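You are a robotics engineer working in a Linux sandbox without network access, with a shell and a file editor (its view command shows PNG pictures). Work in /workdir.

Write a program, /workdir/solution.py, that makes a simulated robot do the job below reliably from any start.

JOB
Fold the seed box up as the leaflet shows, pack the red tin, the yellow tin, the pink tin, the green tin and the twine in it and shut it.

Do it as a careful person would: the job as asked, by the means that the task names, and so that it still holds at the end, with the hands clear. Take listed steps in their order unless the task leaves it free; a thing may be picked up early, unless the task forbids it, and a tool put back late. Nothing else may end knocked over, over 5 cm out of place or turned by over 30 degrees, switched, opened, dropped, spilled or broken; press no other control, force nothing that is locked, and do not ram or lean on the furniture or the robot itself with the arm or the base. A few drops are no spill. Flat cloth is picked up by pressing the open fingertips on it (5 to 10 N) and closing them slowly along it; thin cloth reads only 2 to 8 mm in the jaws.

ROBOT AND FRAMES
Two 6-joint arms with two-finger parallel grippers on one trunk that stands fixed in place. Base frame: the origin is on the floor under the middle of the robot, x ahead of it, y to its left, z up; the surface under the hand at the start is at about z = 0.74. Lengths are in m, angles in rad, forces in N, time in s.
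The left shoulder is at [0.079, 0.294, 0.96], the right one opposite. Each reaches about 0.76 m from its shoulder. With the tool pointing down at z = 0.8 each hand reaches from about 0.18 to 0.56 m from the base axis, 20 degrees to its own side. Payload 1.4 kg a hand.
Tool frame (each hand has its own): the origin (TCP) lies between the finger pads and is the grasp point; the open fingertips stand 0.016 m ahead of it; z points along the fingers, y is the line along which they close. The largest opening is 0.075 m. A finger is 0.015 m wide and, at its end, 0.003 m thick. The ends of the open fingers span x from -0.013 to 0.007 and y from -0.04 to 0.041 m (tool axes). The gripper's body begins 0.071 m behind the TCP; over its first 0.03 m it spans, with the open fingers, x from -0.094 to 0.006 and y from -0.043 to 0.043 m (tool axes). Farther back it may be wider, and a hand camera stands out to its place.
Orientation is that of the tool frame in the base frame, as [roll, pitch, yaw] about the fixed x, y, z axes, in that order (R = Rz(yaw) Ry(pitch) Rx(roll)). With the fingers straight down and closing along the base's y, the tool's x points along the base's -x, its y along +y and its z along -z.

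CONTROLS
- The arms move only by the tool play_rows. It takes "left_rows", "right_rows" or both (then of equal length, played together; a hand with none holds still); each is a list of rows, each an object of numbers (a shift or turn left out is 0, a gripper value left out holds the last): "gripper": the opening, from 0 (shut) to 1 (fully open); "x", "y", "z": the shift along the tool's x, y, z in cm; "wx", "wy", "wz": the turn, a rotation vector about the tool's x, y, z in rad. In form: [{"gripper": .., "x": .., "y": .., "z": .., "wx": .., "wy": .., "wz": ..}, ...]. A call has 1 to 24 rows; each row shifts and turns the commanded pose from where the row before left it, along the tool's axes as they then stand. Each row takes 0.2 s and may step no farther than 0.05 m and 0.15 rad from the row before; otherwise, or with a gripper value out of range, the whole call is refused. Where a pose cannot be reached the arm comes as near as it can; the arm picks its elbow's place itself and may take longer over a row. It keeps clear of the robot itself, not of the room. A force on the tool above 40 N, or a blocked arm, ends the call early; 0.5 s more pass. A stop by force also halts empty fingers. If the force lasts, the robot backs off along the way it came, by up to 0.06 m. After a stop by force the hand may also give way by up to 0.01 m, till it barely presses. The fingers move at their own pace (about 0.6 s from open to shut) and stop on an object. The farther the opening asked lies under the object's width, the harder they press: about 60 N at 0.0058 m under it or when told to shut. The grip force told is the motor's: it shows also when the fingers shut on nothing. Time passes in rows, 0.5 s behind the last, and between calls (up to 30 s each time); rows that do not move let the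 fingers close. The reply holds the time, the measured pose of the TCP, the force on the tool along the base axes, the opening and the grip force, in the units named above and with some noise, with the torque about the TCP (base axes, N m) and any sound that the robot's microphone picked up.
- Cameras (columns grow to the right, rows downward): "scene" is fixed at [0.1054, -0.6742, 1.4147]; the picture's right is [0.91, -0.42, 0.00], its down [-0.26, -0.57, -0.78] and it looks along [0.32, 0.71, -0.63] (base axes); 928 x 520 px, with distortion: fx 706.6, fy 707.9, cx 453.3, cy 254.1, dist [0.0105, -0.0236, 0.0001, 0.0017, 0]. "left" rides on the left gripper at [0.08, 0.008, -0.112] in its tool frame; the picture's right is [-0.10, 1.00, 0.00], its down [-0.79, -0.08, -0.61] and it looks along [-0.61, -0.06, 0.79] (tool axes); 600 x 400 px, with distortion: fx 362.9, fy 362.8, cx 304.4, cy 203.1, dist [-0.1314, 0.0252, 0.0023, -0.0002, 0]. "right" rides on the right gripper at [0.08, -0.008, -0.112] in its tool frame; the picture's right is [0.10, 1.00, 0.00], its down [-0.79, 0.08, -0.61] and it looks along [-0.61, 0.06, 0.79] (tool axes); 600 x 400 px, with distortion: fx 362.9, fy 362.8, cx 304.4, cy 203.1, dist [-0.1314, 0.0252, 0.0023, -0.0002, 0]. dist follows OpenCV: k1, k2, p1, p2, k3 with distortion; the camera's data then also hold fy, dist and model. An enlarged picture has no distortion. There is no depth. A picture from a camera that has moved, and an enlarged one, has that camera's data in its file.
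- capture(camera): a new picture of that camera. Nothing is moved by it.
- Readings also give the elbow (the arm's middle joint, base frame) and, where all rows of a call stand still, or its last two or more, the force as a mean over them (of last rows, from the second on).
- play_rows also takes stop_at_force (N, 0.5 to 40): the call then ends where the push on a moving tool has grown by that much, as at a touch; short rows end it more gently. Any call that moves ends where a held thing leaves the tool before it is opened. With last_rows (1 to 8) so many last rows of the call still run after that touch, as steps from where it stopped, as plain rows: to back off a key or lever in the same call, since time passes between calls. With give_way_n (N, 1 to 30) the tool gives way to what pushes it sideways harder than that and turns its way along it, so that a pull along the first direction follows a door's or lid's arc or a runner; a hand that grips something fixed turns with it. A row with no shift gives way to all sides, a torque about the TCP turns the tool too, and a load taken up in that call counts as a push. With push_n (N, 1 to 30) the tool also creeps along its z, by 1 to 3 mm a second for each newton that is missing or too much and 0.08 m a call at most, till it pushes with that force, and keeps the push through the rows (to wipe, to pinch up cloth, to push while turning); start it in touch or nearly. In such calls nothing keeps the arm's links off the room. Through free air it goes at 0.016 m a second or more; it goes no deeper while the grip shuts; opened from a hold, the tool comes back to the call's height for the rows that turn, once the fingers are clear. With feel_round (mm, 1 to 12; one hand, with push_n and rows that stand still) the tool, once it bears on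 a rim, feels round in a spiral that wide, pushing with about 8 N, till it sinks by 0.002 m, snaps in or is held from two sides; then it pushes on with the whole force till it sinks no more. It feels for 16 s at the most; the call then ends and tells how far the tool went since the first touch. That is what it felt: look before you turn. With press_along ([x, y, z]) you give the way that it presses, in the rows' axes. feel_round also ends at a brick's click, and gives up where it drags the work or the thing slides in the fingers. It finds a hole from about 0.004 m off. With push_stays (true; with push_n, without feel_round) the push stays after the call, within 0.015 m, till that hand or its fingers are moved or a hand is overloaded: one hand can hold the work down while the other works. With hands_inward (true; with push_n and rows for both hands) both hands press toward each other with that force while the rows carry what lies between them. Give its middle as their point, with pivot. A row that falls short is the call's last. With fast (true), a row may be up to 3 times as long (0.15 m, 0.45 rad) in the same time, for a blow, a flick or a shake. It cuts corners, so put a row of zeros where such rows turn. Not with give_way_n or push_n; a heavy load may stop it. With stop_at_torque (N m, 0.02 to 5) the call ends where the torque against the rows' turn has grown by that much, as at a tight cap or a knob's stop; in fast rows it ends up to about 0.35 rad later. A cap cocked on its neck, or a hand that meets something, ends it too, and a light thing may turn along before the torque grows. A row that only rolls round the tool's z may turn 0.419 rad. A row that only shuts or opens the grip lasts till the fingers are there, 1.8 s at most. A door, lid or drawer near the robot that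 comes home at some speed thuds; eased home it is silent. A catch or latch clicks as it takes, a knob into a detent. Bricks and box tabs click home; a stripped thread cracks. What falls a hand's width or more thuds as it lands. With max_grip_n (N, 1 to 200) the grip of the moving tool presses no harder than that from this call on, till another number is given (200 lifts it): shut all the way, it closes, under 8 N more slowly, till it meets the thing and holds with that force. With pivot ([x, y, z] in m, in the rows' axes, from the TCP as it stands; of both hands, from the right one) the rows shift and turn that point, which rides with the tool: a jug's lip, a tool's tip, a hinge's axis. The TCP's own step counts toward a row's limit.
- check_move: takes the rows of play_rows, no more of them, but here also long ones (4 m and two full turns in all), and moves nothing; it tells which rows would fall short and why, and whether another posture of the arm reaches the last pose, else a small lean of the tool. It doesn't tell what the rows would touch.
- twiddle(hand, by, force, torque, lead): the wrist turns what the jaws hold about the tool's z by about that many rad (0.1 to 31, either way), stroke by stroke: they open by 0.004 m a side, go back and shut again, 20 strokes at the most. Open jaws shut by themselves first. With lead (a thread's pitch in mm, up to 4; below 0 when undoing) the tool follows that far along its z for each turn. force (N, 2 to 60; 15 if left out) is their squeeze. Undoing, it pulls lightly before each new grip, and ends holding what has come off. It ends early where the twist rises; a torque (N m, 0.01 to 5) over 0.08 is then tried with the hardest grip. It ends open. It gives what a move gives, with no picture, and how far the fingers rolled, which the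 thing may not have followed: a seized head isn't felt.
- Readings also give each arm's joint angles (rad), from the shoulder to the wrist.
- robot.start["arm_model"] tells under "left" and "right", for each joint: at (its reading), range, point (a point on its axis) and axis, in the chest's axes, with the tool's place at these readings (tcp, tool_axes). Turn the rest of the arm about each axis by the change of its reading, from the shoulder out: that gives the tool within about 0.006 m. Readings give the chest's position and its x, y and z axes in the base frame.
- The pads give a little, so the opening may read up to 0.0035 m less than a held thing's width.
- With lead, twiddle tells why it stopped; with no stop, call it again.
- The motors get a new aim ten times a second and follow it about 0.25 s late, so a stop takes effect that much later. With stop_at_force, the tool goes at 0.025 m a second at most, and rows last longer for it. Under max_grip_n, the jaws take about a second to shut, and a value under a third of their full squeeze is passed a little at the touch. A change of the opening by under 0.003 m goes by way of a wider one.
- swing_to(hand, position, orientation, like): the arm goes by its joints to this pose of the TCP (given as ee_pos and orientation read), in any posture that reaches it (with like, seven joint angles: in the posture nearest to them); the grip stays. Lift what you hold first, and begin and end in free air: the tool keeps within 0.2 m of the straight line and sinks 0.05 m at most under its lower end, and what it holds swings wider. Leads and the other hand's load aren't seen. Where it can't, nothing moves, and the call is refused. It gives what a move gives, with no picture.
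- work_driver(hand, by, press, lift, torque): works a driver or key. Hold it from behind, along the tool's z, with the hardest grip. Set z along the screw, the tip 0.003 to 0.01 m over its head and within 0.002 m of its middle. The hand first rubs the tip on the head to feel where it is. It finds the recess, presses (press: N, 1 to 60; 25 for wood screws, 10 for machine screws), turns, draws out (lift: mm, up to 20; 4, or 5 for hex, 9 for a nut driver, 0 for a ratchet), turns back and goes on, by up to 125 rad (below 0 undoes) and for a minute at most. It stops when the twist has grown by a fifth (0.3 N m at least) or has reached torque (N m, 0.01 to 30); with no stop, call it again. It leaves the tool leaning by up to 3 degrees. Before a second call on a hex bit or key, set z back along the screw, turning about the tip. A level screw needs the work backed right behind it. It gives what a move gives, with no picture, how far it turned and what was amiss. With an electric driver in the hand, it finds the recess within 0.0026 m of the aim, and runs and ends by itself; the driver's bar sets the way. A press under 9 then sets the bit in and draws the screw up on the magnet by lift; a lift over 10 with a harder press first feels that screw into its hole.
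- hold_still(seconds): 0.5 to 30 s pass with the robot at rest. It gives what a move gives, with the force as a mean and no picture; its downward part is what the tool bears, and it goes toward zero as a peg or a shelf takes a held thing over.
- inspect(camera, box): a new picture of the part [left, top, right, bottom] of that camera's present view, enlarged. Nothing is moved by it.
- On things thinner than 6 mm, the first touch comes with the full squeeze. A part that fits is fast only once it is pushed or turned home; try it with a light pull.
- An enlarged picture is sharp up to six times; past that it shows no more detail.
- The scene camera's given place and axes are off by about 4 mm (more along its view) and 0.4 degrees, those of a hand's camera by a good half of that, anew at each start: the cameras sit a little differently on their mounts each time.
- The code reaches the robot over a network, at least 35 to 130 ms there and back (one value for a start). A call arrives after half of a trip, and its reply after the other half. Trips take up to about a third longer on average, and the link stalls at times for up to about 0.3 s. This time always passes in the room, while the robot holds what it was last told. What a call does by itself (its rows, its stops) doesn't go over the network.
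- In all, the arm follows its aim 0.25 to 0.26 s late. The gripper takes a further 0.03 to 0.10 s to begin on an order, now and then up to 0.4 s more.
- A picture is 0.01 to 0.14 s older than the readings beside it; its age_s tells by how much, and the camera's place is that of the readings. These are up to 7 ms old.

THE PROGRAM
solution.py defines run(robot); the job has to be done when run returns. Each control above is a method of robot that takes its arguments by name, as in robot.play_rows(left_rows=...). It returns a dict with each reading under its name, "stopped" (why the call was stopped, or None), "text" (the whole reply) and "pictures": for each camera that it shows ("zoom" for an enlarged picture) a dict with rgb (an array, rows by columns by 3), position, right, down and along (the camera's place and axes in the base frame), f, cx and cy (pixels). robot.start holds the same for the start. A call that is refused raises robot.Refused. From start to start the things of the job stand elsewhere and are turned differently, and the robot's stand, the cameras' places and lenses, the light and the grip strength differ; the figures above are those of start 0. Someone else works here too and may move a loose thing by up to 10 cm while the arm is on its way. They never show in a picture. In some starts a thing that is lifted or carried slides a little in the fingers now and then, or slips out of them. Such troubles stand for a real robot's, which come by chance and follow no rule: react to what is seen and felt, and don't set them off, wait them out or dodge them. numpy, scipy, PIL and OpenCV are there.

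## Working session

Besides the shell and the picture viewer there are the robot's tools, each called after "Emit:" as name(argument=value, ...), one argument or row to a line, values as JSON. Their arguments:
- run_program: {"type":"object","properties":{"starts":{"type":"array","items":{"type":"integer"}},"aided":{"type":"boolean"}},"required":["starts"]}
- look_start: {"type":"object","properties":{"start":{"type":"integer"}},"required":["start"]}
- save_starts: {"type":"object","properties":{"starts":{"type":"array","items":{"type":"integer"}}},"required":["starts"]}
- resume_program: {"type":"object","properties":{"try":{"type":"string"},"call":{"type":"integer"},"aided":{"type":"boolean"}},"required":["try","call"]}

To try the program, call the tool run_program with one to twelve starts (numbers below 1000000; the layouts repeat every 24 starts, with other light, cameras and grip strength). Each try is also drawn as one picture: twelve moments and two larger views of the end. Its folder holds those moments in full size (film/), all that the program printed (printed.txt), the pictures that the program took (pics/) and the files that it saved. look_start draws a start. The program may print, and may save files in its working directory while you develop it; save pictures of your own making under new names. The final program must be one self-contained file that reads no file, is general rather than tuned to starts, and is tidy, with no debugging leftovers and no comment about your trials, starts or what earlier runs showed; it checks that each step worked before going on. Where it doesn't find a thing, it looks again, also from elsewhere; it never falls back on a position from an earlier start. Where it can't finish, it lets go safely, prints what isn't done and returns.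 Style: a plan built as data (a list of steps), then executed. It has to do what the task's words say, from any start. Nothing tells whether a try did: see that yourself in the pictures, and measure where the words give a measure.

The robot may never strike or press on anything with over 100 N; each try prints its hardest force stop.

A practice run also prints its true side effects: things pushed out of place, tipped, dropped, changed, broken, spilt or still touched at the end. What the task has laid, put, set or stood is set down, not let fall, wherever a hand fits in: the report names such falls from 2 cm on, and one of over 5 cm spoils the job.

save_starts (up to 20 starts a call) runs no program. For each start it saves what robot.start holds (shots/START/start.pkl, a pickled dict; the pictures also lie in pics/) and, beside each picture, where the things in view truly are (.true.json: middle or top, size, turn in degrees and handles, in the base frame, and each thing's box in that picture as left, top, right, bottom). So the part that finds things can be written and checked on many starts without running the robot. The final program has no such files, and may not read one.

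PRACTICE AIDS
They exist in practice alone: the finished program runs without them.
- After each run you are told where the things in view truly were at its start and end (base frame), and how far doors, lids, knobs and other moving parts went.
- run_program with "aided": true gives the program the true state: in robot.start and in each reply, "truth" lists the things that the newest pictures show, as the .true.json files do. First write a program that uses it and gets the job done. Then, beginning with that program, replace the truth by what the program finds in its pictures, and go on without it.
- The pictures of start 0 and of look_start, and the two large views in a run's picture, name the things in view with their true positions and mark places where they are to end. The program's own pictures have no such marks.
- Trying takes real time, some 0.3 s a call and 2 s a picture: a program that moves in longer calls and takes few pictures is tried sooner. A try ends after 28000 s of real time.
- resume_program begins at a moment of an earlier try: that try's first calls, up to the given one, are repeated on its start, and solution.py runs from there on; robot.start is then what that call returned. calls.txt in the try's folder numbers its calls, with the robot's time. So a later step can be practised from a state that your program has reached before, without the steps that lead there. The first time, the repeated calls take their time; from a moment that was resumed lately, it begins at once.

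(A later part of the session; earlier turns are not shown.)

View /workdir/runs/003_start0/pics/021_left.png

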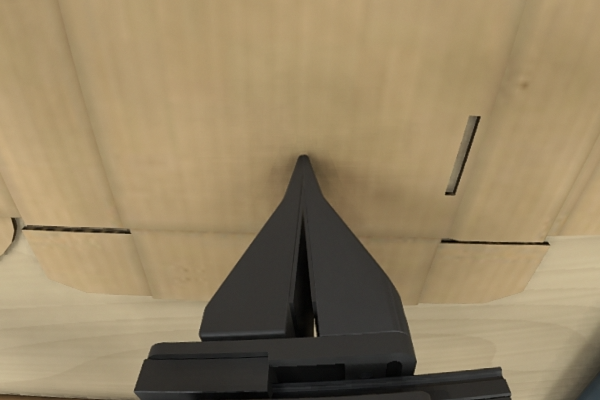

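```bash
cd /workdir/dev; cat > kin.py <<'E'
import numpy as np
from scipy.spatial.transform import Rotation as Rot

HANDS = ('left', 'right')
TABLE = 0.74
UP = np.array([0.0, 0.0, 1.0])
TIP = np.array([0.0, 0.0, 0.016])


def unit(v):
    v = np.asarray(v, float)
    return v / np.linalg.norm(v)


def rot(axis, angle):
    x, y, z = axis
    k = np.array([[0, -z, y], [z, 0, -x], [-y, x, 0.0]])
    return np.eye(3) + np.sin(angle) * k + (1 - np.cos(angle)) * k @ k


def rx(a):
    c, s = np.cos(a), np.sin(a)
    return np.array([[1, 0, 0], [0, c, -s], [0, s, c]])


def ry(a):
    c, s = np.cos(a), np.sin(a)
    return np.array([[c, 0, s], [0, 1, 0], [-s, 0, c]])


def rz(a):
    c, s = np.cos(a), np.sin(a)
    return np.array([[c, -s, 0], [s, c, 0], [0, 0, 1]])


def rotvec(R):
    return Rot.from_matrix(R).as_rotvec()


def from_rotvec(w):
    a = np.linalg.norm(w)
    return np.eye(3) if a < 1e-12 else rot(np.asarray(w) / a, a)


def pose(R, p):
    T = np.eye(4)
    T[:3, :3], T[:3, 3] = R, p
    return T


def inverse(T):
    return pose(T[:3, :3].T, -T[:3, :3].T @ T[:3, 3])


def apply(T, p):
    return np.asarray(p) @ T[:3, :3].T + T[:3, 3]


SHOULDER = {'left': np.array([0.06, 0.3, 0.96]), 'right': np.array([0.06, -0.3, 0.96])}
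UPPER, FORE, WRIST = 0.264, np.array([0.245, 0.0, 0.06]), 0.074
HAND = np.array([0.1663, 0.0, -0.044])
Q_LOW = np.array([-2.58, -1.536, -1.536, -1.536, -1.536, -2.059])
Q_HIGH = np.array([2.58, 2.059, 1.483, 1.536, 1.536, 2.059])


def read_joints(hand, reading):
    q = np.array(reading[hand + '_joint angles'], float)[[0, 1, 3, 4, 5, 6]] - [0, 0, np.pi / 2, 0, np.pi / 2, 0]
    return q * ([-1, 1, 1, 1, 1, -1] if hand == 'left' else [1, 1, 1, 1, -1, 1])


def chain(hand, q):
    R0 = rz(q[0])
    p1 = SHOULDER[hand] + R0[:, 0] * 0.02
    R1 = R0 @ ry(q[1])
    p2 = p1 + R1[:, 2] * UPPER
    R2 = R1 @ ry(q[2])
    p3 = p2 + R2 @ FORE
    R3 = R2 @ ry(q[3])
    p4 = p3 + R3[:, 0] * WRIST
    R4 = R3 @ rz(q[4])
    R5 = R4 @ rx(q[5])
    points = np.array([SHOULDER[hand], p1, p2, p3, p4, p4])
    axes = np.array([UP, R0[:, 1], R0[:, 1], R0[:, 1], R3[:, 2], R4[:, 0]])
    return points, axes, pose(R5 @ ry(np.pi / 2), p4 + R5 @ HAND)


def forward(hand, q):
    return chain(hand, q)[2]


def jacobian(hand, q, tool_point=np.zeros(3)):
    points, axes, T = chain(hand, q)
    return np.vstack([np.cross(axes, apply(T, tool_point) - points).T, axes.T])


def solve_joints(hand, T):
    R5 = T[:3, :3] @ ry(-np.pi / 2)
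    w = T[:3, 3] - R5 @ HAND - SHOULDER[hand]
    q0 = np.arctan2(w[1], w[0])
    M = rz(-q0) @ R5
    pitch = np.arctan2(-M[2, 0], M[0, 0])
    q4 = np.arcsin(np.clip(M[1, 0], -1, 1))
    N = rz(-q4) @ ry(-pitch) @ M
    r = np.hypot(w[0], w[1]) - 0.02 - WRIST * np.cos(pitch)
    z = w[2] + WRIST * np.sin(pitch)
    fore = np.hypot(FORE[0], FORE[2])
    c = (r * r + z * z - UPPER ** 2 - fore ** 2) / (2 * UPPER * fore)
    bend = np.arccos(np.clip(c, -1, 1))
    q1 = np.arctan2(r, z) - np.arctan2(fore * np.sin(bend), UPPER + fore * np.cos(bend))
    q2 = bend - np.arctan2(FORE[0], FORE[2])
    q = np.array([q0, q1, q2, pitch - q1 - q2, q4, np.arctan2(N[2, 1], N[1, 1])])
    room = min(np.min(q - Q_LOW), np.min(Q_HIGH - q), bend - 0.15 if c < 1 else -0.15 - 3 * (c - 1))
    return q, room
E
cat > /tmp/k2.py <<'E'
import sys; sys.path.insert(0,'/workdir/dev')
from kin import *
import pickle
np.set_printoptions(precision=4,suppress=True,linewidth=160)
for i in range(12):
  s=pickle.load(open(f'/workdir/shots/{i}/start.pkl','rb'))
  for h in HANDS:
    q=read_joints(h,s); T=forward(h,q); Tm=pose(Rot.from_euler('xyz',s[h+'_orientation']).as_matrix(),s[h+'_ee_pos'])
    print(T[:3,3]-Tm[:3,3],rotvec(T[:3,:3]@Tm[:3,:3].T),solve_joints(h,T)[0]-q, q)
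E
python3 /tmp/k2.py
```

```text
[-0.  0.  0.] [ 0.0012 -0.0015  0.0006] [ 0. -0. -0.  0.  0.  0.] [-0.319   0.288   0.0282  1.248   0.0072 -0.318 ]
[0.0001 0.     0.0003] [0.0001 0.     0.0004] [ 0. -0.  0.  0.  0.  0.] [ 0.337   0.318  -0.0068  1.258   0.0108  0.335 ]
[ 0.0002 -0.0002  0.    ] [-0.0009 -0.0004 -0.0004] [-0. -0.  0. -0. -0. -0.] [-0.201   0.127   0.2282  1.211  -0.0108 -0.199 ]
[-0.0003 -0.0004  0.    ] [-0.0009  0.001   0.0006] [ 0. -0.  0. -0. -0.  0.] [-0.302   0.122   0.2422  1.21   -0.0162 -0.297 ]
[ 0.0001 -0.     -0.0004] [ 0.0016 -0.0007 -0.0004] [ 0. -0.  0.  0.  0.  0.] [-0.585   0.346  -0.0468  1.265  -0.0088 -0.578 ]
[ 0.0003 -0.0002  0.0003] [ 0.0008 -0.0024 -0.0006] [-0.  0.  0. -0.  0. -0.] [0.288  0.246  0.0852 1.236  0.0108 0.288 ]
[-0.     -0.0004 -0.0002] [-0.0003  0.002  -0.0014] [-0.  0.  0. -0.  0. -0.] [-0.576   0.332  -0.0278  1.258   0.0032 -0.571 ]
[0.0002 0.0005 0.0001] [ 0.0006 -0.001   0.0004] [ 0. -0. -0.  0.  0.  0.] [0.538  0.267  0.0572 1.239  0.0108 0.536 ]
[ 0.0003 -0.0002 -0.0003] [-0.0003  0.0005  0.0004] [ 0. -0. -0.  0. -0.  0.] [-0.056   0.175  -0.0888  1.482  -0.0018 -0.056 ]
[-0.0001 -0.0001 -0.0003] [ 0.0008  0.0004 -0.0024] [-0.  0.  0.  0. -0. -0.] [-0.279   0.126   0.2462  1.206  -0.0122 -0.272 ]
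[ 0.0004 -0.0002  0.0003] [ 0.0003 -0.0029  0.0004] [-0. -0.  0. -0. -0. -0.] [-0.351   0.335  -0.0318  1.262  -0.0068 -0.351 ]
[-0.0001 -0.0002  0.0002] [ 0.0013 -0.0001 -0.0004] [-0.  0.  0. -0. -0. -0.] [-0.543   0.082   0.1322  1.351  -0.0052 -0.539 ]
[0.0001 0.0002 0.0002] [-0.002  -0.      0.0004] [-0.  0. -0.  0.  0.  0.] [-0.457   0.136   0.0002  1.429  -0.0068 -0.457 ]
[-0.0001  0.0002  0.0001] [-0.0002 -0.     -0.0006] [ 0. -0.  0.  0. -0.  0.] [ 0.569   0.319  -0.0088  1.255   0.0088  0.564 ]
[-0.0001 -0.0003  0.0001] [ 0.0002 -0.0003 -0.0014] [ 0.  0. -0.  0.  0.  0.] [-0.543   0.272   0.0522  1.241  -0.0088 -0.536 ]
[-0.0001 -0.0001 -0.0003] [-0.      0.0001 -0.0016] [ 0. -0.  0. -0. -0. -0.] [ 0.372   0.372  -0.0798  1.272   0.0088  0.372 ]
[-0.0003 -0.0002 -0.0003] [ 0.0009  0.0017 -0.0004] [-0. -0.  0.  0. -0. -0.] [-0.288   0.241   0.0892  1.232   0.0072 -0.286 ]
[-0.0001 -0.0001 -0.0004] [-0.0013  0.0008 -0.0015] [-0. -0.  0. -0. -0.  0.] [-0.539   0.091   0.0402  1.431  -0.0122 -0.536 ]
[0.0002 0.0002 0.0003] [-0.0004 -0.0003 -0.0006] [ 0. -0.  0.  0.  0.  0.] [-0.188   0.106   0.2492  1.206   0.0102 -0.187 ]
[ 0.0001 -0.0006  0.0002] [-0.0003 -0.0004  0.0006] [ 0. -0.  0.  0.  0.  0.] [-0.276   0.126   0.2422  1.206  -0.0122 -0.271 ]
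[-0.0003 -0.0005 -0.0005] [-0.0008  0.0008 -0.0004] [ 0. -0. -0.  0.  0.  0.] [-0.325   0.293   0.0212  1.244   0.0072 -0.323 ]
[-0.0001 -0.0002 -0.    ] [ 0.0008  0.0017 -0.0006] [ 0. -0.  0.  0.  0. -0.] [0.52   0.239  0.0922 1.232  0.0088 0.517 ]
[ 0.0001  0.0002 -0.0001] [-0.0006  0.0003  0.0006] [ 0. -0.  0.  0. -0.  0.] [-0.525   0.246  -0.0888  1.41   -0.0108 -0.522 ]
[ 0.0002 -0.      0.0003] [ 0.0002 -0.0005  0.0004] [ 0.  0.  0. -0.  0.  0.] [ 0.351   0.335  -0.0298  1.264   0.0088  0.347 ]
```

```bash
cd /workdir/dev; cat > cam.py <<'E'
import cv2


class View:
    """A picture with the place and lens of the camera that took it."""

    def __init__(self, picture, T=None):
        self.rgb = picture['rgb']
        R = np.array([picture['right'], picture['down'], picture['along']], float).T
        self.T = pose(Rot.from_matrix(R).as_matrix(), picture['position']) if T is None else T
        self.f = np.array([picture['f'], picture.get('fy', picture['f'])])
        self.c = np.array([picture['cx'], picture['cy']])
        self.dist = np.array(picture.get('dist', np.zeros(5)), float)
        self.size = np.array(self.rgb.shape[1::-1])

    def lens(self, q):
        z = np.maximum(q[..., 2], 1e-3)
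        x, y = q[..., 0] / z, q[..., 1] / z
        k1, k2, p1, p2, k3 = self.dist
        r2 = np.minimum(x * x + y * y, 2.0)
        k = 1 + r2 * (k1 + r2 * (k2 + r2 * k3))
        xd = x * k + 2 * p1 * x * y + p2 * (r2 + 2 * x * x)
        yd = y * k + 2 * p2 * x * y + p1 * (r2 + 2 * y * y)
        return np.stack([xd, yd], -1) * self.f + self.c

    def project(self, points):
        return self.lens(apply(inverse(self.T), points))

    def rays(self, pixels):
        K = np.array([[self.f[0], 0, self.c[0]], [0, self.f[1], self.c[1]], [0, 0, 1]])
        stop = (cv2.TERM_CRITERIA_COUNT, 20, 0)
        xy = cv2.undistortPointsIter(np.asarray(pixels, float).reshape(-1, 1, 2), K, self.dist, None, None, stop)[:, 0]
        return np.c_[xy, np.ones(len(xy))] @ self.T[:3, :3].T

    def on_level(self, pixels, z):
        d = self.rays(pixels)
        return self.T[:3, 3] + d * ((z - self.T[2, 3]) / d[:, 2:])
E
cat > dv.py <<'E'
import sys,os,json,pickle,glob
D='/workdir/dev/'
def load(*names,g=None):
    for n in names: exec(compile(open(D+n+'.py').read(),n+'.py','exec'),g)
load('kin','cam',g=globals())
from PIL import Image
np.set_printoptions(precision=4,suppress=True,linewidth=170)
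def pic(path):
    d=json.load(open(path[:-4]+'.json')); d['rgb']=np.array(Image.open(path).convert('RGB')); return d
def start(i): return pickle.load(open(f'/workdir/shots/{i}/start.pkl','rb'))
def truth(i):
    T={}
    for c in ['scene','left','right']:
        for t in json.load(open(f'/workdir/shots/{i}/pics/000_{c}.true.json'))['things']: T[t['name']]=t
    return T
def ortho(v,T,x0,x1,y0,y1,res,z=0.0):
    xs=np.arange(x1,x0,-res); ys=np.arange(y1,y0,-res)
    P=np.stack(np.broadcast_arrays(xs[:,None],ys[None,:],z),-1)
    uv=v.project(apply(T,P)).astype(np.float32)
    return cv2.remap(v.rgb,uv[...,0],uv[...,1],cv2.INTER_CUBIC)
def montage(ims,cols,path,size=None):
    if size: ims=[cv2.resize(i,size,interpolation=cv2.INTER_AREA) for i in ims]
    h=max(i.shape[0] for i in ims); w=max(i.shape[1] for i in ims)
    rows=(len(ims)+cols-1)//cols; M=np.zeros((rows*h,cols*w,3),np.uint8)
    for k,i in enumerate(ims): M[(k//cols)*h:(k//cols)*h+i.shape[0],(k%cols)*w:(k%cols)*w+i.shape[1]]=i
    Image.fromarray(M).save(path)
E
cat > /tmp/o.py <<'E'
import sys; sys.path.insert(0,'/workdir/dev')
from dv import *
ims=[]
for i in range(12):
    v=View(start(i)['pictures']['scene'])
    im=ortho(v,np.eye(4),0.0,0.85,-0.55,0.65,0.0025,0.741)
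    for x in np.arange(0.1,0.85,0.1): im[int((0.85-x)/0.0025),::6]=(255,0,0)
    for y in np.arange(-0.5,0.65,0.1): im[::6,int((0.65-y)/0.0025)]=(255,0,0)
    ims.append(im)
montage(ims,4,'/tmp/a.png')
v=View(start(4)['pictures']['scene']); v5=View(start(5)['pictures']['scene'])
for z in [0.85,0.87,0.893]:
    print(v.on_level([[672,92],[666,418],[922,480]],z)); print(v5.on_level([[653,357],[130,452]],z))
E
python3 /tmp/o.py
```

```text
[[ 0.1685 -0.4558  0.85  ]
 [ 0.1605  0.4256  0.85  ]
 [-0.0873  0.4225  0.85  ]]
[[ 0.1568 -0.441   0.85  ]
 [ 0.1666  0.4051  0.85  ]]
[[ 0.1727 -0.4072  0.87  ]
 [ 0.1649  0.4407  0.87  ]
 [-0.0734  0.4377  0.87  ]]
[[ 0.1572 -0.4338  0.87  ]
 [ 0.1668  0.3935  0.87  ]]
[[ 0.1774 -0.3513  0.893 ]
 [ 0.17    0.458   0.893 ]
 [-0.0575  0.4552  0.893 ]]
[[ 0.1576 -0.4254  0.893 ]
 [ 0.167   0.3803  0.893 ]]
```

View /tmp/a.png

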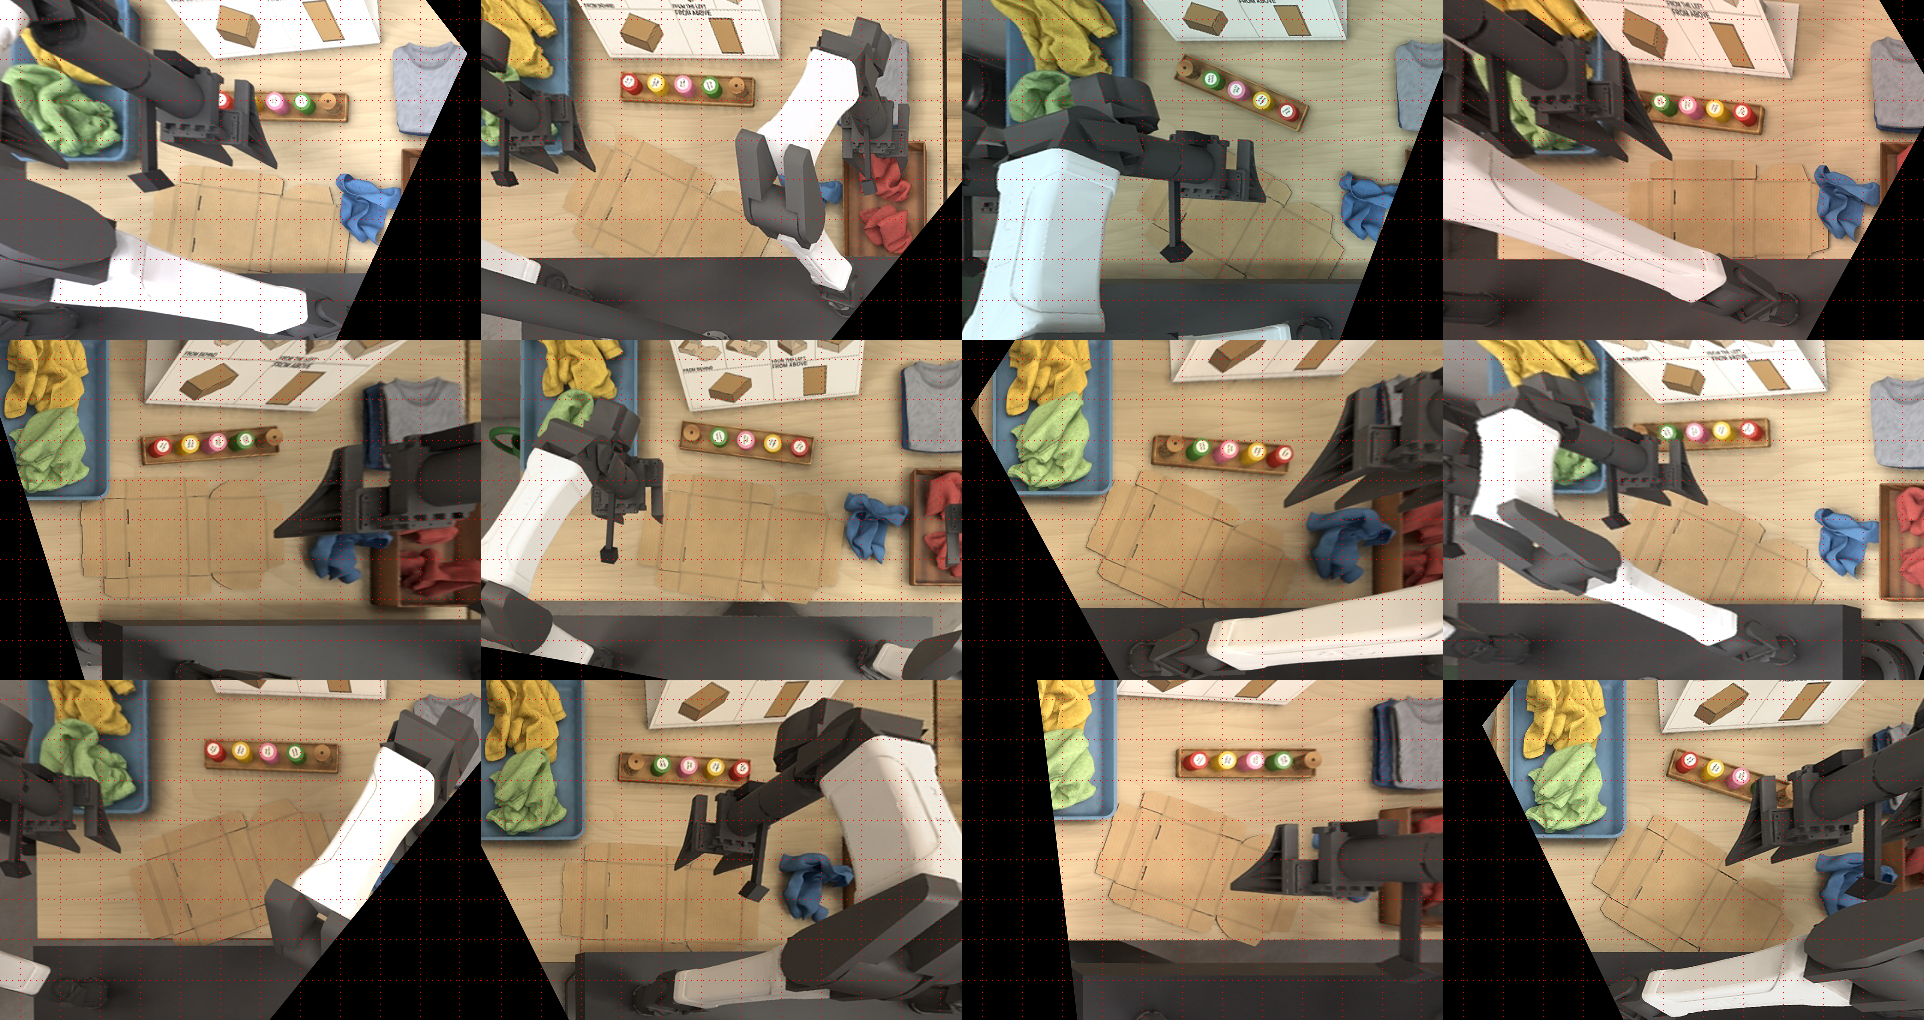

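```bash
cd /workdir/dev; cat > mot0.py <<'E'
DOWN = np.diag([-1.0, 1.0, -1.0])
def attitude(yaw, pitch=0.0, roll=0.0):
    y, p, r = np.radians([yaw, pitch, roll])
    return rz(y) @ rx(r) @ ry(-p) @ DOWN
def at_tip(R, tip):
    return pose(R, np.asarray(tip) - R @ TIP)
def between(A, B, s):
    R = A[:3, :3] @ from_rotvec(s * rotvec(A[:3, :3].T @ B[:3, :3]))
    return at_tip(R, (1 - s) * apply(A, TIP) + s * apply(B, TIP))
class Raw:
    def __init__(s, robot):
        s.robot=robot; s.r=robot.start; s.log=[]
        s.cmd={h:s.meas(h) for h in HANDS}
    def meas(s,h): return pose(Rot.from_euler('xyz',s.r[h+'_orientation']).as_matrix(),s.r[h+'_ee_pos'])
    def go(s,step=0.035,turn=0.12,grip=None,wait=0,**T):
        n=max(int(np.ceil(max(np.linalg.norm(T[h][:3,3]-s.cmd[h][:3,3])/step,np.linalg.norm(rotvec(T[h][:3,:3].T@s.cmd[h][:3,:3]))/turn,1))) for h in T)
        rows={}
        for h in T:
            A=s.cmd[h]; prev=A; rows[h]=[]
            for k in range(n+wait):
                B=between(A,T[h],min(1,(k+1)/n)); d=inverse(prev)@B; w=rotvec(d[:3,:3]); prev=B
                row=dict(zip(('x','y','z','wx','wy','wz'),map(float,[*(100*d[:3,3]),*w])))
                if grip is not None: row['gripper']=grip
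                rows[h].append(row)
            s.cmd[h]=T[h]
        for k in range(0,n+wait,24):
            s.r=s.robot.play_rows(**{h+'_rows':rows[h][k:k+24] for h in T})
            if s.r['stopped'] or 'short' in s.r['text']: print(s.r['stopped'],[l for l in s.r['text'].split('\n') if ':' not in l[:22] or 'short' in l])
        s.log.append(dict(kind='move',hands=list(T),cmd=dict(s.cmd),r={k:v for k,v in s.r.items() if k not in('pictures','arm_model')}))
    def shot(s,c):
        r=s.robot.capture(camera=c); s.log.append(dict(kind='pic',cam=c,pic=r['pictures'][c],truth=r.get('truth'),r={k:v for k,v in s.r.items() if k not in('pictures','arm_model')})); return r
E
cat > e1.py <<'E'
import pickle
def run(robot):
    A=Raw(robot); rng=np.random.default_rng(1)
    b=[t for t in robot.start['truth'] if t['name']=='seed box'][0]; B=pose(rz(np.radians(b['yaw']-180)),b['centre'])
    park={'left':at_tip(attitude(0),[0.33,0.42,0.93]),'right':at_tip(attitude(0),[0.33,-0.42,0.93])}
    A.go(**park); A.shot('scene')
    for h in HANDS:
        k=0
        while k<14:
            R=attitude(rng.uniform(-100,100),rng.uniform(-15,30),rng.uniform(-35,35))
            tip=apply(B,[rng.uniform(-0.08,0.12),rng.uniform(-0.15,0.12),rng.uniform(0.03,0.15)])
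            T=at_tip(R,tip)
            path=[between(A.cmd[h],T,s) for s in np.linspace(0,1,10)]
            if min(solve_joints(h,P)[1] for P in path)<0.12 or min(apply(P,[0.1,0,-0.12])[0] for P in path)<0.2 or min(apply(P,[0,0,-0.1])[0] for P in path)<0.23: continue
            k+=1
            A.go(wait=1,**{h:T}); A.shot(h)
            q=solve_joints(h,T)[0]
            for j in range(2):
                e=q-solve_joints(h,A.meas(h))[0]
                A.go(wait=1,**{h:forward(h,solve_joints(h,A.cmd[h])[0]+e)})
        A.go(**{h:park[h]})
    pickle.dump(A.log,open('log.pkl','wb'))
E
cat kin.py mot0.py e1.py > ../solution.py
```

```text
(no output)
```

Emit:
run_program(
  starts=[5,10],
  aided=true,
)

```text
start 5: the program ran to its end; ended at 149 s after 116 calls; force stops 0; side effects: none; picture: runs/004_start5/film.png
truly, at the start (base frame, m): seed box middle [0.358, 0.067, 0.741], turned 172.0 degrees; red tin middle [0.574, -0.141, 0.755], turned 143.0 degrees; seed box inside top [0.357, 0.065, 0.743], turned 172.0 degrees; yellow tin middle [0.582, -0.076, 0.755], turned 160.0 degrees; pink tin middle [0.59, -0.01, 0.755], turned 177.0 degrees; green tin middle [0.598, 0.055, 0.755], turned -166.0 degrees; twine middle [0.606, 0.121, 0.756], turned 83.0 degrees; seed box front wall middle [0.371, 0.168, 0.741], turned to -0.0 degrees (shut 90.0, open 0.0); seed box wall top middle [0.375, 0.197, 0.741], turned to -0.0 degrees (shut 90.0, open 0.0); seed box inner wall middle [0.379, 0.225, 0.741], turned to -0.0 degrees (shut 90.0, open 0.0); seed box right front ear middle [0.25, 0.185, 0.741], turned to -0.0 degrees (shut 90.0, open 0.0); red sock middle [0.314, -0.519, 0.767]; seed box left front ear middle [0.492, 0.153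, 0.741], turned to -0.0 degrees (shut 90.0, open 0.0); seed box right side middle [0.237, 0.083, 0.741], turned to 0.0 degrees (shut 90.0, open 0.0); dark wooden tray middle [0.378, -0.515, 0.76], turned -90.0 degrees; seed box left side middle [0.479, 0.051, 0.741], turned to 0.0 degrees (shut 90.0, open 0.0)
truly, at the end (base frame, m): seed box middle [0.358, 0.067, 0.741], turned 172.0 degrees; red tin middle [0.574, -0.141, 0.755], turned 143.0 degrees; seed box inside top [0.357, 0.065, 0.743], turned 172.0 degrees; yellow tin middle [0.582, -0.076, 0.755], turned 160.0 degrees; pink tin middle [0.59, -0.01, 0.755], turned 177.0 degrees; green tin middle [0.598, 0.055, 0.755], turned -166.0 degrees; twine middle [0.606, 0.121, 0.756], turned 83.0 degrees; red sock middle [0.314, -0.519, 0.767]; hand towel middle [0.39, -0.316, 0.76]; dark wooden tray middle [0.378, -0.515, 0.76], turned -90.0 degrees; red sock middle [0.447, -0.515, 0.765]; seed box inner wall middle [0.379, 0.225, 0.741], turned to -0.0 degrees (shut 90.0, open 0.0); seed box lid flap middle [0.319, -0.222, 0.741], turned to 0.0 degrees (shut 90.0, open 0.0); seed box wall top middle [0.375, 0.197, 0.741], turned to -0.0 degrees (shut 90.0, open 0.0); seed box right front ear middle [0.25, 0.185, 0.741], turned to -0.0 degrees (shut 90.0, open 0.0); green t-shirt middle [0.61, 0.39, 0.779]
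truly, parts that move: seed box front wall turns from 90 (shut) to 0 (open) degrees: -0 at the start, -0 to -0 on the way, -0 at the end; seed box wall top turns from 90 (shut) to 0 (open) degrees: -0 at the start, -0 to -0 on the way, -0 at the end; seed box inner wall turns from 90 (shut) to 0 (open) degrees: -0 at the start, -0 to -0 on the way, -0 at the end; seed box right front ear turns from 90 (shut) to 0 (open) degrees: -0 at the start, -0 to -0 on the way, -0 at the end; seed box left front ear turns from 90 (shut) to 0 (open) degrees: -0 at the start, -0 to -0 on the way, -0 at the end; seed box right side turns from 90 (shut) to 0 (open) degrees: 0 at the start, 0 to 0 on the way, 0 at the end; seed box left side turns from 90 (shut) to 0 (open) degrees: 0 at the start, 0 to 0 on the way, 0 at the end; seed box lid flap turns from 90 (shut) to 0 (open) degrees: 0 at the start, 0 to 0 on the way, 0 at the end

start 10: the program ran to its end; ended at 139 s after 116 calls; force stops 0; side effects: none; picture: runs/004_start10/film.png
truly, at the start (base frame, m): seed box middle [0.392, 0.126, 0.741], turned 161.0 degrees; red tin middle [0.635, 0.097, 0.755], turned -31.0 degrees; seed box inside top [0.391, 0.125, 0.743], turned 161.0 degrees; yellow tin middle [0.634, 0.031, 0.755], turned -14.0 degrees; pink tin middle [0.633, -0.035, 0.755], turned 3.0 degrees; green tin middle [0.633, -0.101, 0.755], turned 20.0 degrees; twine middle [0.632, -0.167, 0.756], turned -91.0 degrees; seed box lid flap middle [0.296, -0.149, 0.741], turned to 0.0 degrees (shut 90.0, open 0.0); seed box right side middle [0.277, 0.167, 0.741], turned to 0.0 degrees (shut 90.0, open 0.0); seed box lid middle [0.326, -0.062, 0.741], turned to 0.0 degrees (shut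 90.0, open 0.0); seed box right front ear middle [0.311, 0.263, 0.741], turned to -0.0 degrees (shut 90.0, open 0.0); seed box front wall middle [0.426, 0.223, 0.741], turned to -0.0 degrees (shut 90.0, open 0.0); seed box wall top middle [0.435, 0.25, 0.741], turned to -0.0 degrees (shut 90.0, open 0.0); seed box inner wall middle [0.445, 0.277, 0.741], turned to -0.0 degrees (shut 90.0, open 0.0); hand towel middle [0.39, -0.267, 0.76]; seed box left lid wing middle [0.43, -0.102, 0.741], turned to 0.0 degrees (shut 90.0, open 0.0)
truly, at the end (base frame, m): seed box middle [0.392, 0.126, 0.741], turned 161.0 degrees; red tin middle [0.635, 0.097, 0.755], turned -31.0 degrees; seed box inside top [0.391, 0.125, 0.743], turned 161.0 degrees; yellow tin middle [0.634, 0.031, 0.755], turned -14.0 degrees; pink tin middle [0.633, -0.035, 0.755], turned 3.0 degrees; green tin middle [0.633, -0.101, 0.755], turned 20.0 degrees; twine middle [0.632, -0.167, 0.756], turned -91.0 degrees; red sock middle [0.314, -0.469, 0.767]; dark wooden tray middle [0.378, -0.465, 0.76], turned -90.0 degrees; red sock middle [0.447, -0.465, 0.765]; hand towel middle [0.39, -0.267, 0.76]; seed box right front ear middle [0.311, 0.263, 0.741], turned to -0.0 degrees (shut 90.0, open 0.0); seed box inner wall middle [0.445, 0.277, 0.741], turned to -0.0 degrees (shut 90.0, open 0.0); seed box wall top middle [0.435, 0.25, 0.741], turned to -0.0 degrees (shut 90.0, open 0.0); seed box front wall middle [0.426, 0.223, 0.741], turned to -0.0 degrees (shut 90.0, open 0.0); green t-shirt middle [0.61, 0.44, 0.779]
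truly, parts that move: seed box lid flap turns from 90 (shut) to 0 (open) degrees: 0 at the start, 0 to 0 on the way, 0 at the end; seed box right side turns from 90 (shut) to 0 (open) degrees: 0 at the start, 0 to 0 on the way, 0 at the end; seed box lid turns from 90 (shut) to 0 (open) degrees: 0 at the start, 0 to 0 on the way, 0 at the end; seed box right front ear turns from 90 (shut) to 0 (open) degrees: -0 at the start, -0 to -0 on the way, -0 at the end; seed box front wall turns from 90 (shut) to 0 (open) degrees: -0 at the start, -0 to -0 on the way, -0 at the end; seed box wall top turns from 90 (shut) to 0 (open) degrees: -0 at the start, -0 to -0 on the way, -0 at the end; seed box inner wall turns from 90 (shut) to 0 (open) degrees: -0 at the start, -0 to -0 on the way, -0 at the end; seed box left lid wing turns from 90 (shut) to 0 (open) degrees: 0 at the start, 0 to 0 on the way, 0 at the end
```

```bash
cd /workdir; ls -la --time-style=full-iso runs/*start5 runs/*start10
```

```text
runs/004_start10:
total 23184
drwxr-xr-x 4 agent agent     4096 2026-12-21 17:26:25.998260757 +0000 .
drwxr-xr-x 6 agent agent     4096 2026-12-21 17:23:37.022254714 +0000 ..
-rw-r--r-- 1 agent agent     2299 1970-01-01 00:00:00.000000000 +0000 calls.txt
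drwxr-xr-x 2 agent agent     4096 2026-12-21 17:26:25.978260757 +0000 film
-rw-r--r-- 1 agent agent  1570901 1970-01-01 00:00:00.000000000 +0000 film.png
-rw-r--r-- 1 agent agent 22137109 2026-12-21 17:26:10.758260212 +0000 log.pkl
drwxr-xr-x 2 agent agent     4096 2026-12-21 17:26:05.517266202 +0000 pics
-rw-r--r-- 1 agent agent        0 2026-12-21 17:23:36.719639276 +0000 printed.txt
-rw-r--r-- 1 agent agent     6262 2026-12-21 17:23:36.264617997 +0000 solution.py

runs/004_start5:
total 23168
drwxr-xr-x 4 agent agent     4096 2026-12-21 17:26:33.130261012 +0000 .
drwxr-xr-x 6 agent agent     4096 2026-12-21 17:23:37.022254714 +0000 ..
-rw-r--r-- 1 agent agent     2301 1970-01-01 00:00:00.000000000 +0000 calls.txt
drwxr-xr-x 2 agent agent     4096 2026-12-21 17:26:33.106261012 +0000 film
-rw-r--r-- 1 agent agent  1553042 1970-01-01 00:00:00.000000000 +0000 film.png
-rw-r--r-- 1 agent agent 22137237 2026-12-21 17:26:21.334260591 +0000 log.pkl
drwxr-xr-x 2 agent agent     4096 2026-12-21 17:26:17.006803959 +0000 pics
-rw-r--r-- 1 agent agent        0 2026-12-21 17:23:37.467869544 +0000 printed.txt
-rw-r--r-- 1 agent agent     6262 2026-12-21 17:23:37.028407044 +0000 solution.py
```

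```bash
cd /workdir; cat > /tmp/f.py <<'E'
import sys; sys.path.insert(0,'/workdir/dev')
from dv import *
import matplotlib; matplotlib.use('Agg'); import matplotlib.pyplot as plt
fig,ax=plt.subplots(4,6,figsize=(20,12))
for n,run in enumerate(['004_start5','004_start10']):
  L=pickle.load(open(f'runs/{run}/log.pkl','rb'))
  for m,h in enumerate(HANDS):
    pq=None; X=[];Y=[]
    for e in L:
        if e['kind']!='move' or h not in e['hands']: continue
        r=e['r']; q=solve_joints(h,pose(Rot.from_euler('xyz',r[h+'_orientation']).as_matrix(),r[h+'_ee_pos']))[0]; qc=solve_joints(h,e['cmd'][h])[0]
        if pq is not None:
            X.append(q-pq);Y.append(qc-q)
            if n==0 and m==0 and len(X)<19: print((1000*(q-pq)).round(0),(1000*(qc-q)).round(0),r.get(h+'_contact_force'))
        pq=q
    X=np.array(X);Y=np.array(Y)
    for j in range(6): ax[2*n+m,j].plot(np.arcsinh(X[:,j]*500),Y[:,j]*1000,'.'); ax[2*n+m,j].grid()
plt.tight_layout(); plt.savefig('/tmp/a.png',dpi=80)
L=pickle.load(open(f'runs/004_start5/log.pkl','rb'))
montage([e['pic']['rgb'] for e in L if e['kind']=='pic' and e['cam']!='scene'][::2][:12],4,'/tmp/b.png',(480,320))
E
python3 /tmp/f.py
```

```text
Traceback (most recent call last):
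  File "/tmp/f.py", line 3, in <module>
    import matplotlib; matplotlib.use('Agg'); import matplotlib.pyplot as plt
    ^^^^^^^^^^^^^^^^^
ModuleNotFoundError: No module named 'matplotlib'
```

```bash
cd /workdir; python3 -c "
import pkgutil; print([m.name for m in pkgutil.iter_modules() if 'site-packages' in str(m.module_finder)])"; cat >> dev/dv.py <<'E'
def scatter(series,w=320,h=240,title=''):
    im=np.full((h,w,3),255,np.uint8); X=np.concatenate([s[0] for s in series]); Y=np.concatenate([s[1] for s in series])
    x0,x1,y0,y1=X.min(),X.max()+1e-9,Y.min(),Y.max()+1e-9
    f=lambda x,y:(int(10+(x-x0)/(x1-x0)*(w-20)),int(h-10-(y-y0)/(y1-y0)*(h-30)))
    cv2.line(im,f(x0,0),f(x1,0),(180,180,180)); cv2.line(im,f(0,y0),f(0,y1),(180,180,180))
    for s,c in zip(series,[(255,0,0),(0,0,255),(0,150,0),(200,120,0),(0,0,0),(150,0,150)]*5):
        for x,y in zip(*s): cv2.circle(im,f(x,y),2,c,-1)
    cv2.putText(im,f'{title} x {x0:.3g}..{x1:.3g} y {y0:.3g}..{y1:.3g}',(3,12),0,0.4,(0,0,0)); cv2.rectangle(im,(0,0),(w-1,h-1),(0,0,0))
    return im
E
cat > /tmp/f.py <<'E'
import sys; sys.path.insert(0,'/workdir/dev')
from dv import *
ims=[]
for n,run in enumerate(['004_start5','004_start10']):
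  L=pickle.load(open(f'runs/{run}/log.pkl','rb'))
  for m,h in enumerate(HANDS):
    pq=None; X=[];Y=[]
    for e in L:
        if e['kind']!='move' or h not in e['hands']: continue
        r=e['r']; q=solve_joints(h,pose(Rot.from_euler('xyz',r[h+'_orientation']).as_matrix(),r[h+'_ee_pos']))[0]; qc=solve_joints(h,e['cmd'][h])[0]
        if pq is not None:
            X.append(q-pq);Y.append(qc-q)
            if n==0 and m==0 and len(X)<19: print((1000*(q-pq)).round(0),(1000*(qc-q)).round(0),r.get(h+'_contact_force'))
        pq=q
    X=np.array(X);Y=np.array(Y)
    for j in range(6): ims.append(scatter([(np.arcsinh(X[:,j]*500),Y[:,j]*1000)],300,220,f'q{j}'))
montage(ims,6,'/tmp/a.png')
L=pickle.load(open(f'runs/004_start5/log.pkl','rb'))
montage([e['pic']['rgb'] for e in L if e['kind']=='pic' and e['cam']!='scene'][::2][:12],4,'/tmp/b.png',(480,320))
E
python3 /tmp/f.py
```

```text
['OpenGL', 'PIL', 'absl', 'etils', 'fsspec', 'glfw', 'importlib_resources', 'mujoco', 'numpy', 'scipy', 'typing_extensions', 'zipp']
[ -960.   325.   128. -1092.   -28. -1108.] [ -5.  19. -23.   2.   6.  -8.] [-1.9, 1.9, 0.8]
[ -4.  25. -36.   5.   2.  -6.] [ -7.  13. -10.  -0.  10. -10.] [-2.5, 2.3, 0.5]
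[-1. -1.  4. -7.  0. -2.] [ -7.   8.  -1.   4.  13. -10.] [1.0, -1.2, 0.1]
[  82. -346.  310.  750.   84. -895.] [  4. -16.   7.   9.  -7.  -5.] [1.7, -1.8, -0.3]
[  1. -19.   8.   7.  -0.  -8.] [  8. -13.   5.  12. -14.  -2.] [0.7, -1.4, -0.6]
[  6.  -1.   2.   4. -11.  -1.] [  5.  -8.   1.  10. -10.   2.] [1.0, -0.9, -0.3]
[-270.  358. -418. -403. -193. 1388.] [ -2.  13.  -7.  -9. -11.   9.] [-1.9, 1.9, -0.1]
[-6. 13. -4. -6. -7. 12.] [  1.  12. -11. -12. -15.   6.] [-2.1, 1.6, -0.7]
[ 2.  3. -8. -7. -7. -1.] [  3.   9.  -6.  -7. -12.   4.] [-0.6, 1.8, 0.6]
[-117.   -1. -245.  687.  456.  375.] [ -4. -17.  -2.   2.  11.   5.] [0.6, -0.9, -0.4]
[ -4. -12.   1.   2.  13.   4.] [ -4. -22.  -4.   2.   9.   5.] [1.0, 0.0, -1.1]
[ 0. -7. -1.  1. -1.  0.] [ -5. -20.  -6.   1.   8.   5.] [0.0, 0.5, -1.2]
[ 170. -321.  469. -220. -450.  745.] [  8. -12.   7.  -2. -12.   8.] [1.8, -2.0, 0.6]
[ 10.  -6.   5.  -1. -13.   6.] [  5. -17.   9.  -2. -10.  10.] [1.6, -2.2, 0.4]
[-1. -4. -0.  0.  1.  3.] [  4. -19.  11.  -2.  -9.  10.] [1.4, -1.7, 0.0]
[ -85.  380. -488. -266.  183. -400.] [  1.  16. -14.  -7.   4.  -1.] [-2.8, 2.8, -0.9]
[  1.  17. -12.  -7.  -0.  -2.] [  0.  16. -15.  -7.   8.  -0.] [-2.7, 2.3, -0.5]
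[-1.  1. -3. -4. 10. -0.] [  1.  14. -13.  -4.   2.   1.] [-2.1, 1.6, 1.5]
```

View /tmp/a.png

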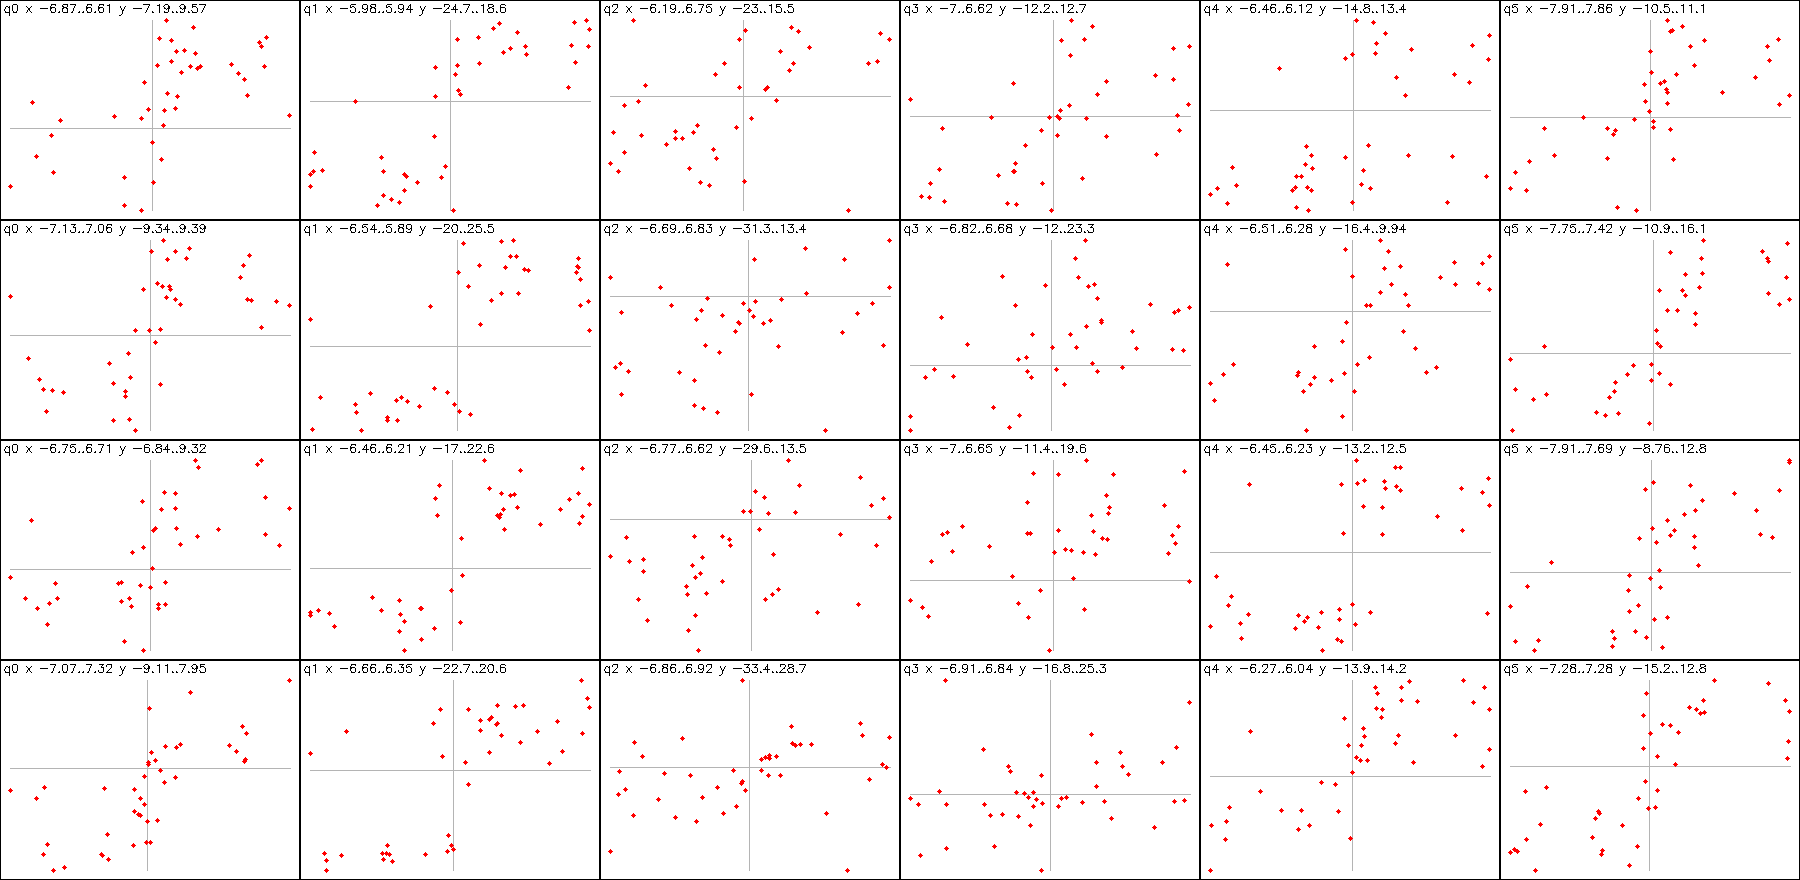

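View /tmp/b.png

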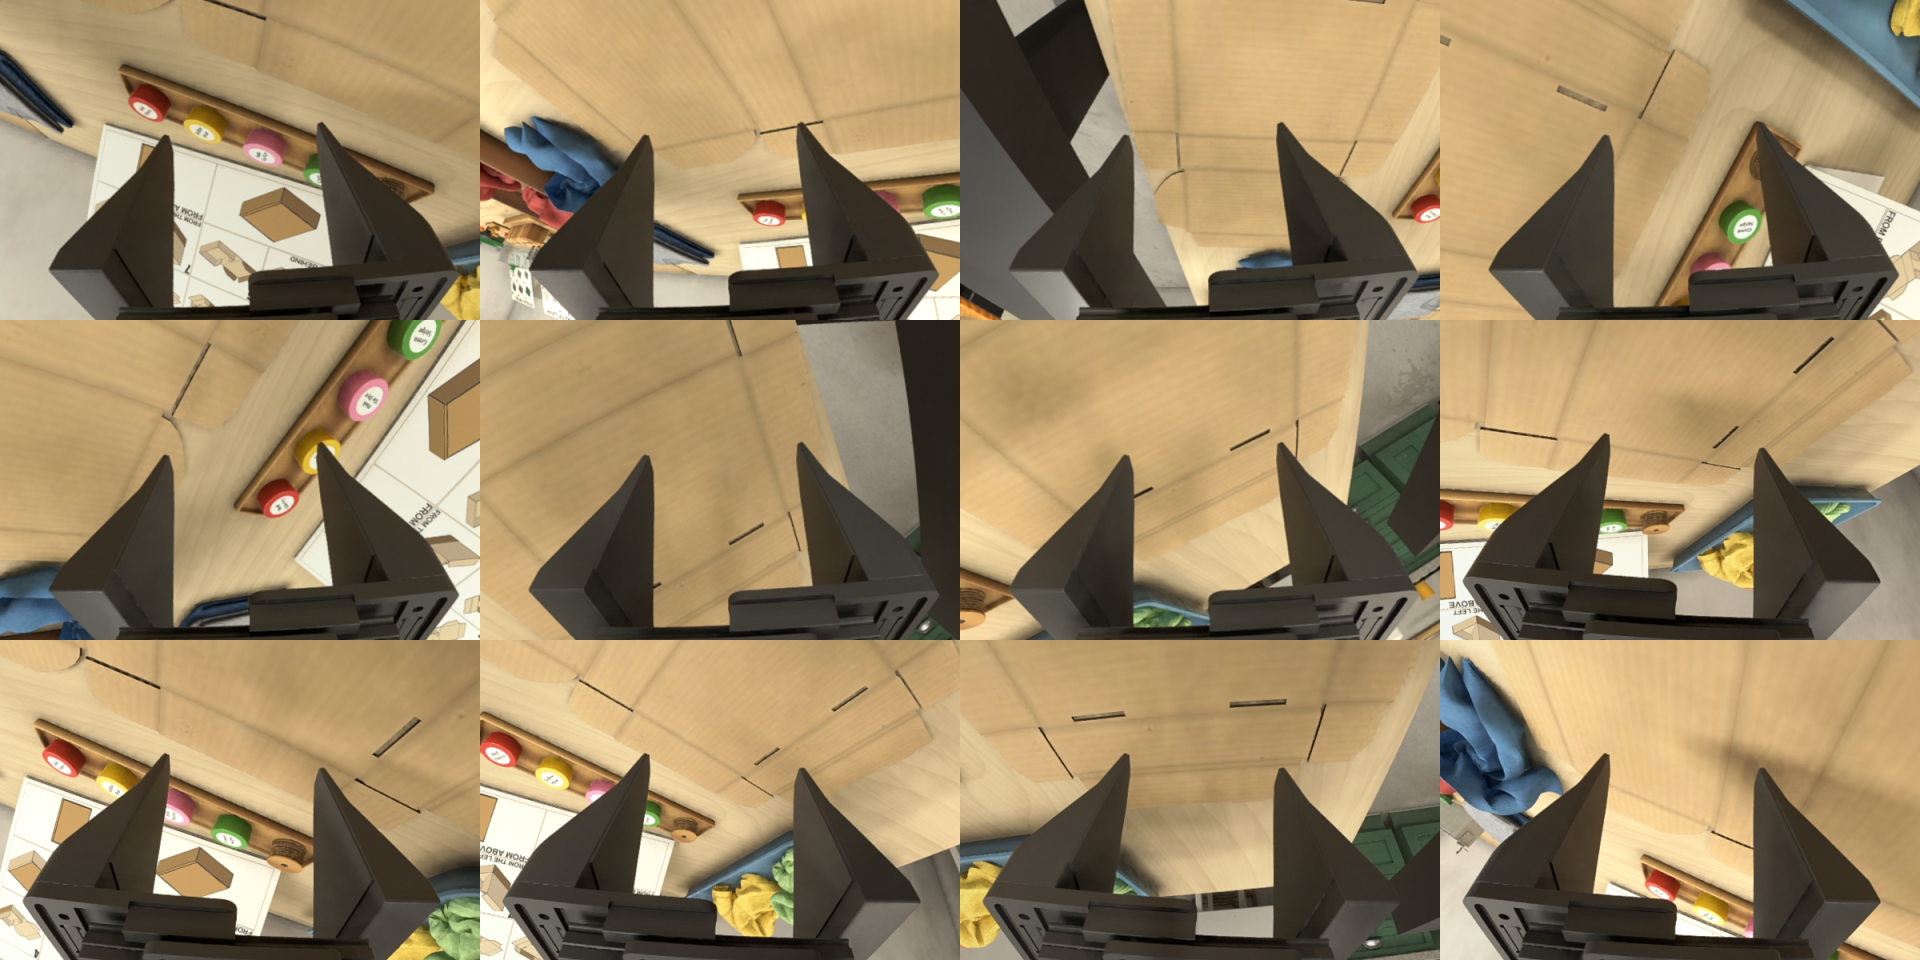

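```bash
cd /workdir; cat > /tmp/f.py <<'E'
import sys; sys.path.insert(0,'/workdir/dev')
from dv import *
L=pickle.load(open(f'runs/004_start5/log.pkl','rb'))
B=pose(rz(np.radians(-7.6)),[0.358,0.067,0.743])
v=View([e for e in L if e['kind']=='pic'][0]['pic'])
im=ortho(v,B,-0.17,0.17,-0.34,0.21,0.0004)
lab=cv2.cvtColor(im,cv2.COLOR_RGB2LAB).astype(float)
for k,(g) in enumerate([2.5,5,5]): lab[...,k]=(lab[...,k]-np.median(lab[...,k]))*g+(150 if k==0 else 128)
im2=cv2.cvtColor(np.clip(lab,0,255).astype(np.uint8),cv2.COLOR_LAB2RGB)
montage([im,im2],1,'/tmp/a.png')
E
python3 /tmp/f.py
```

```text
(no output)
```

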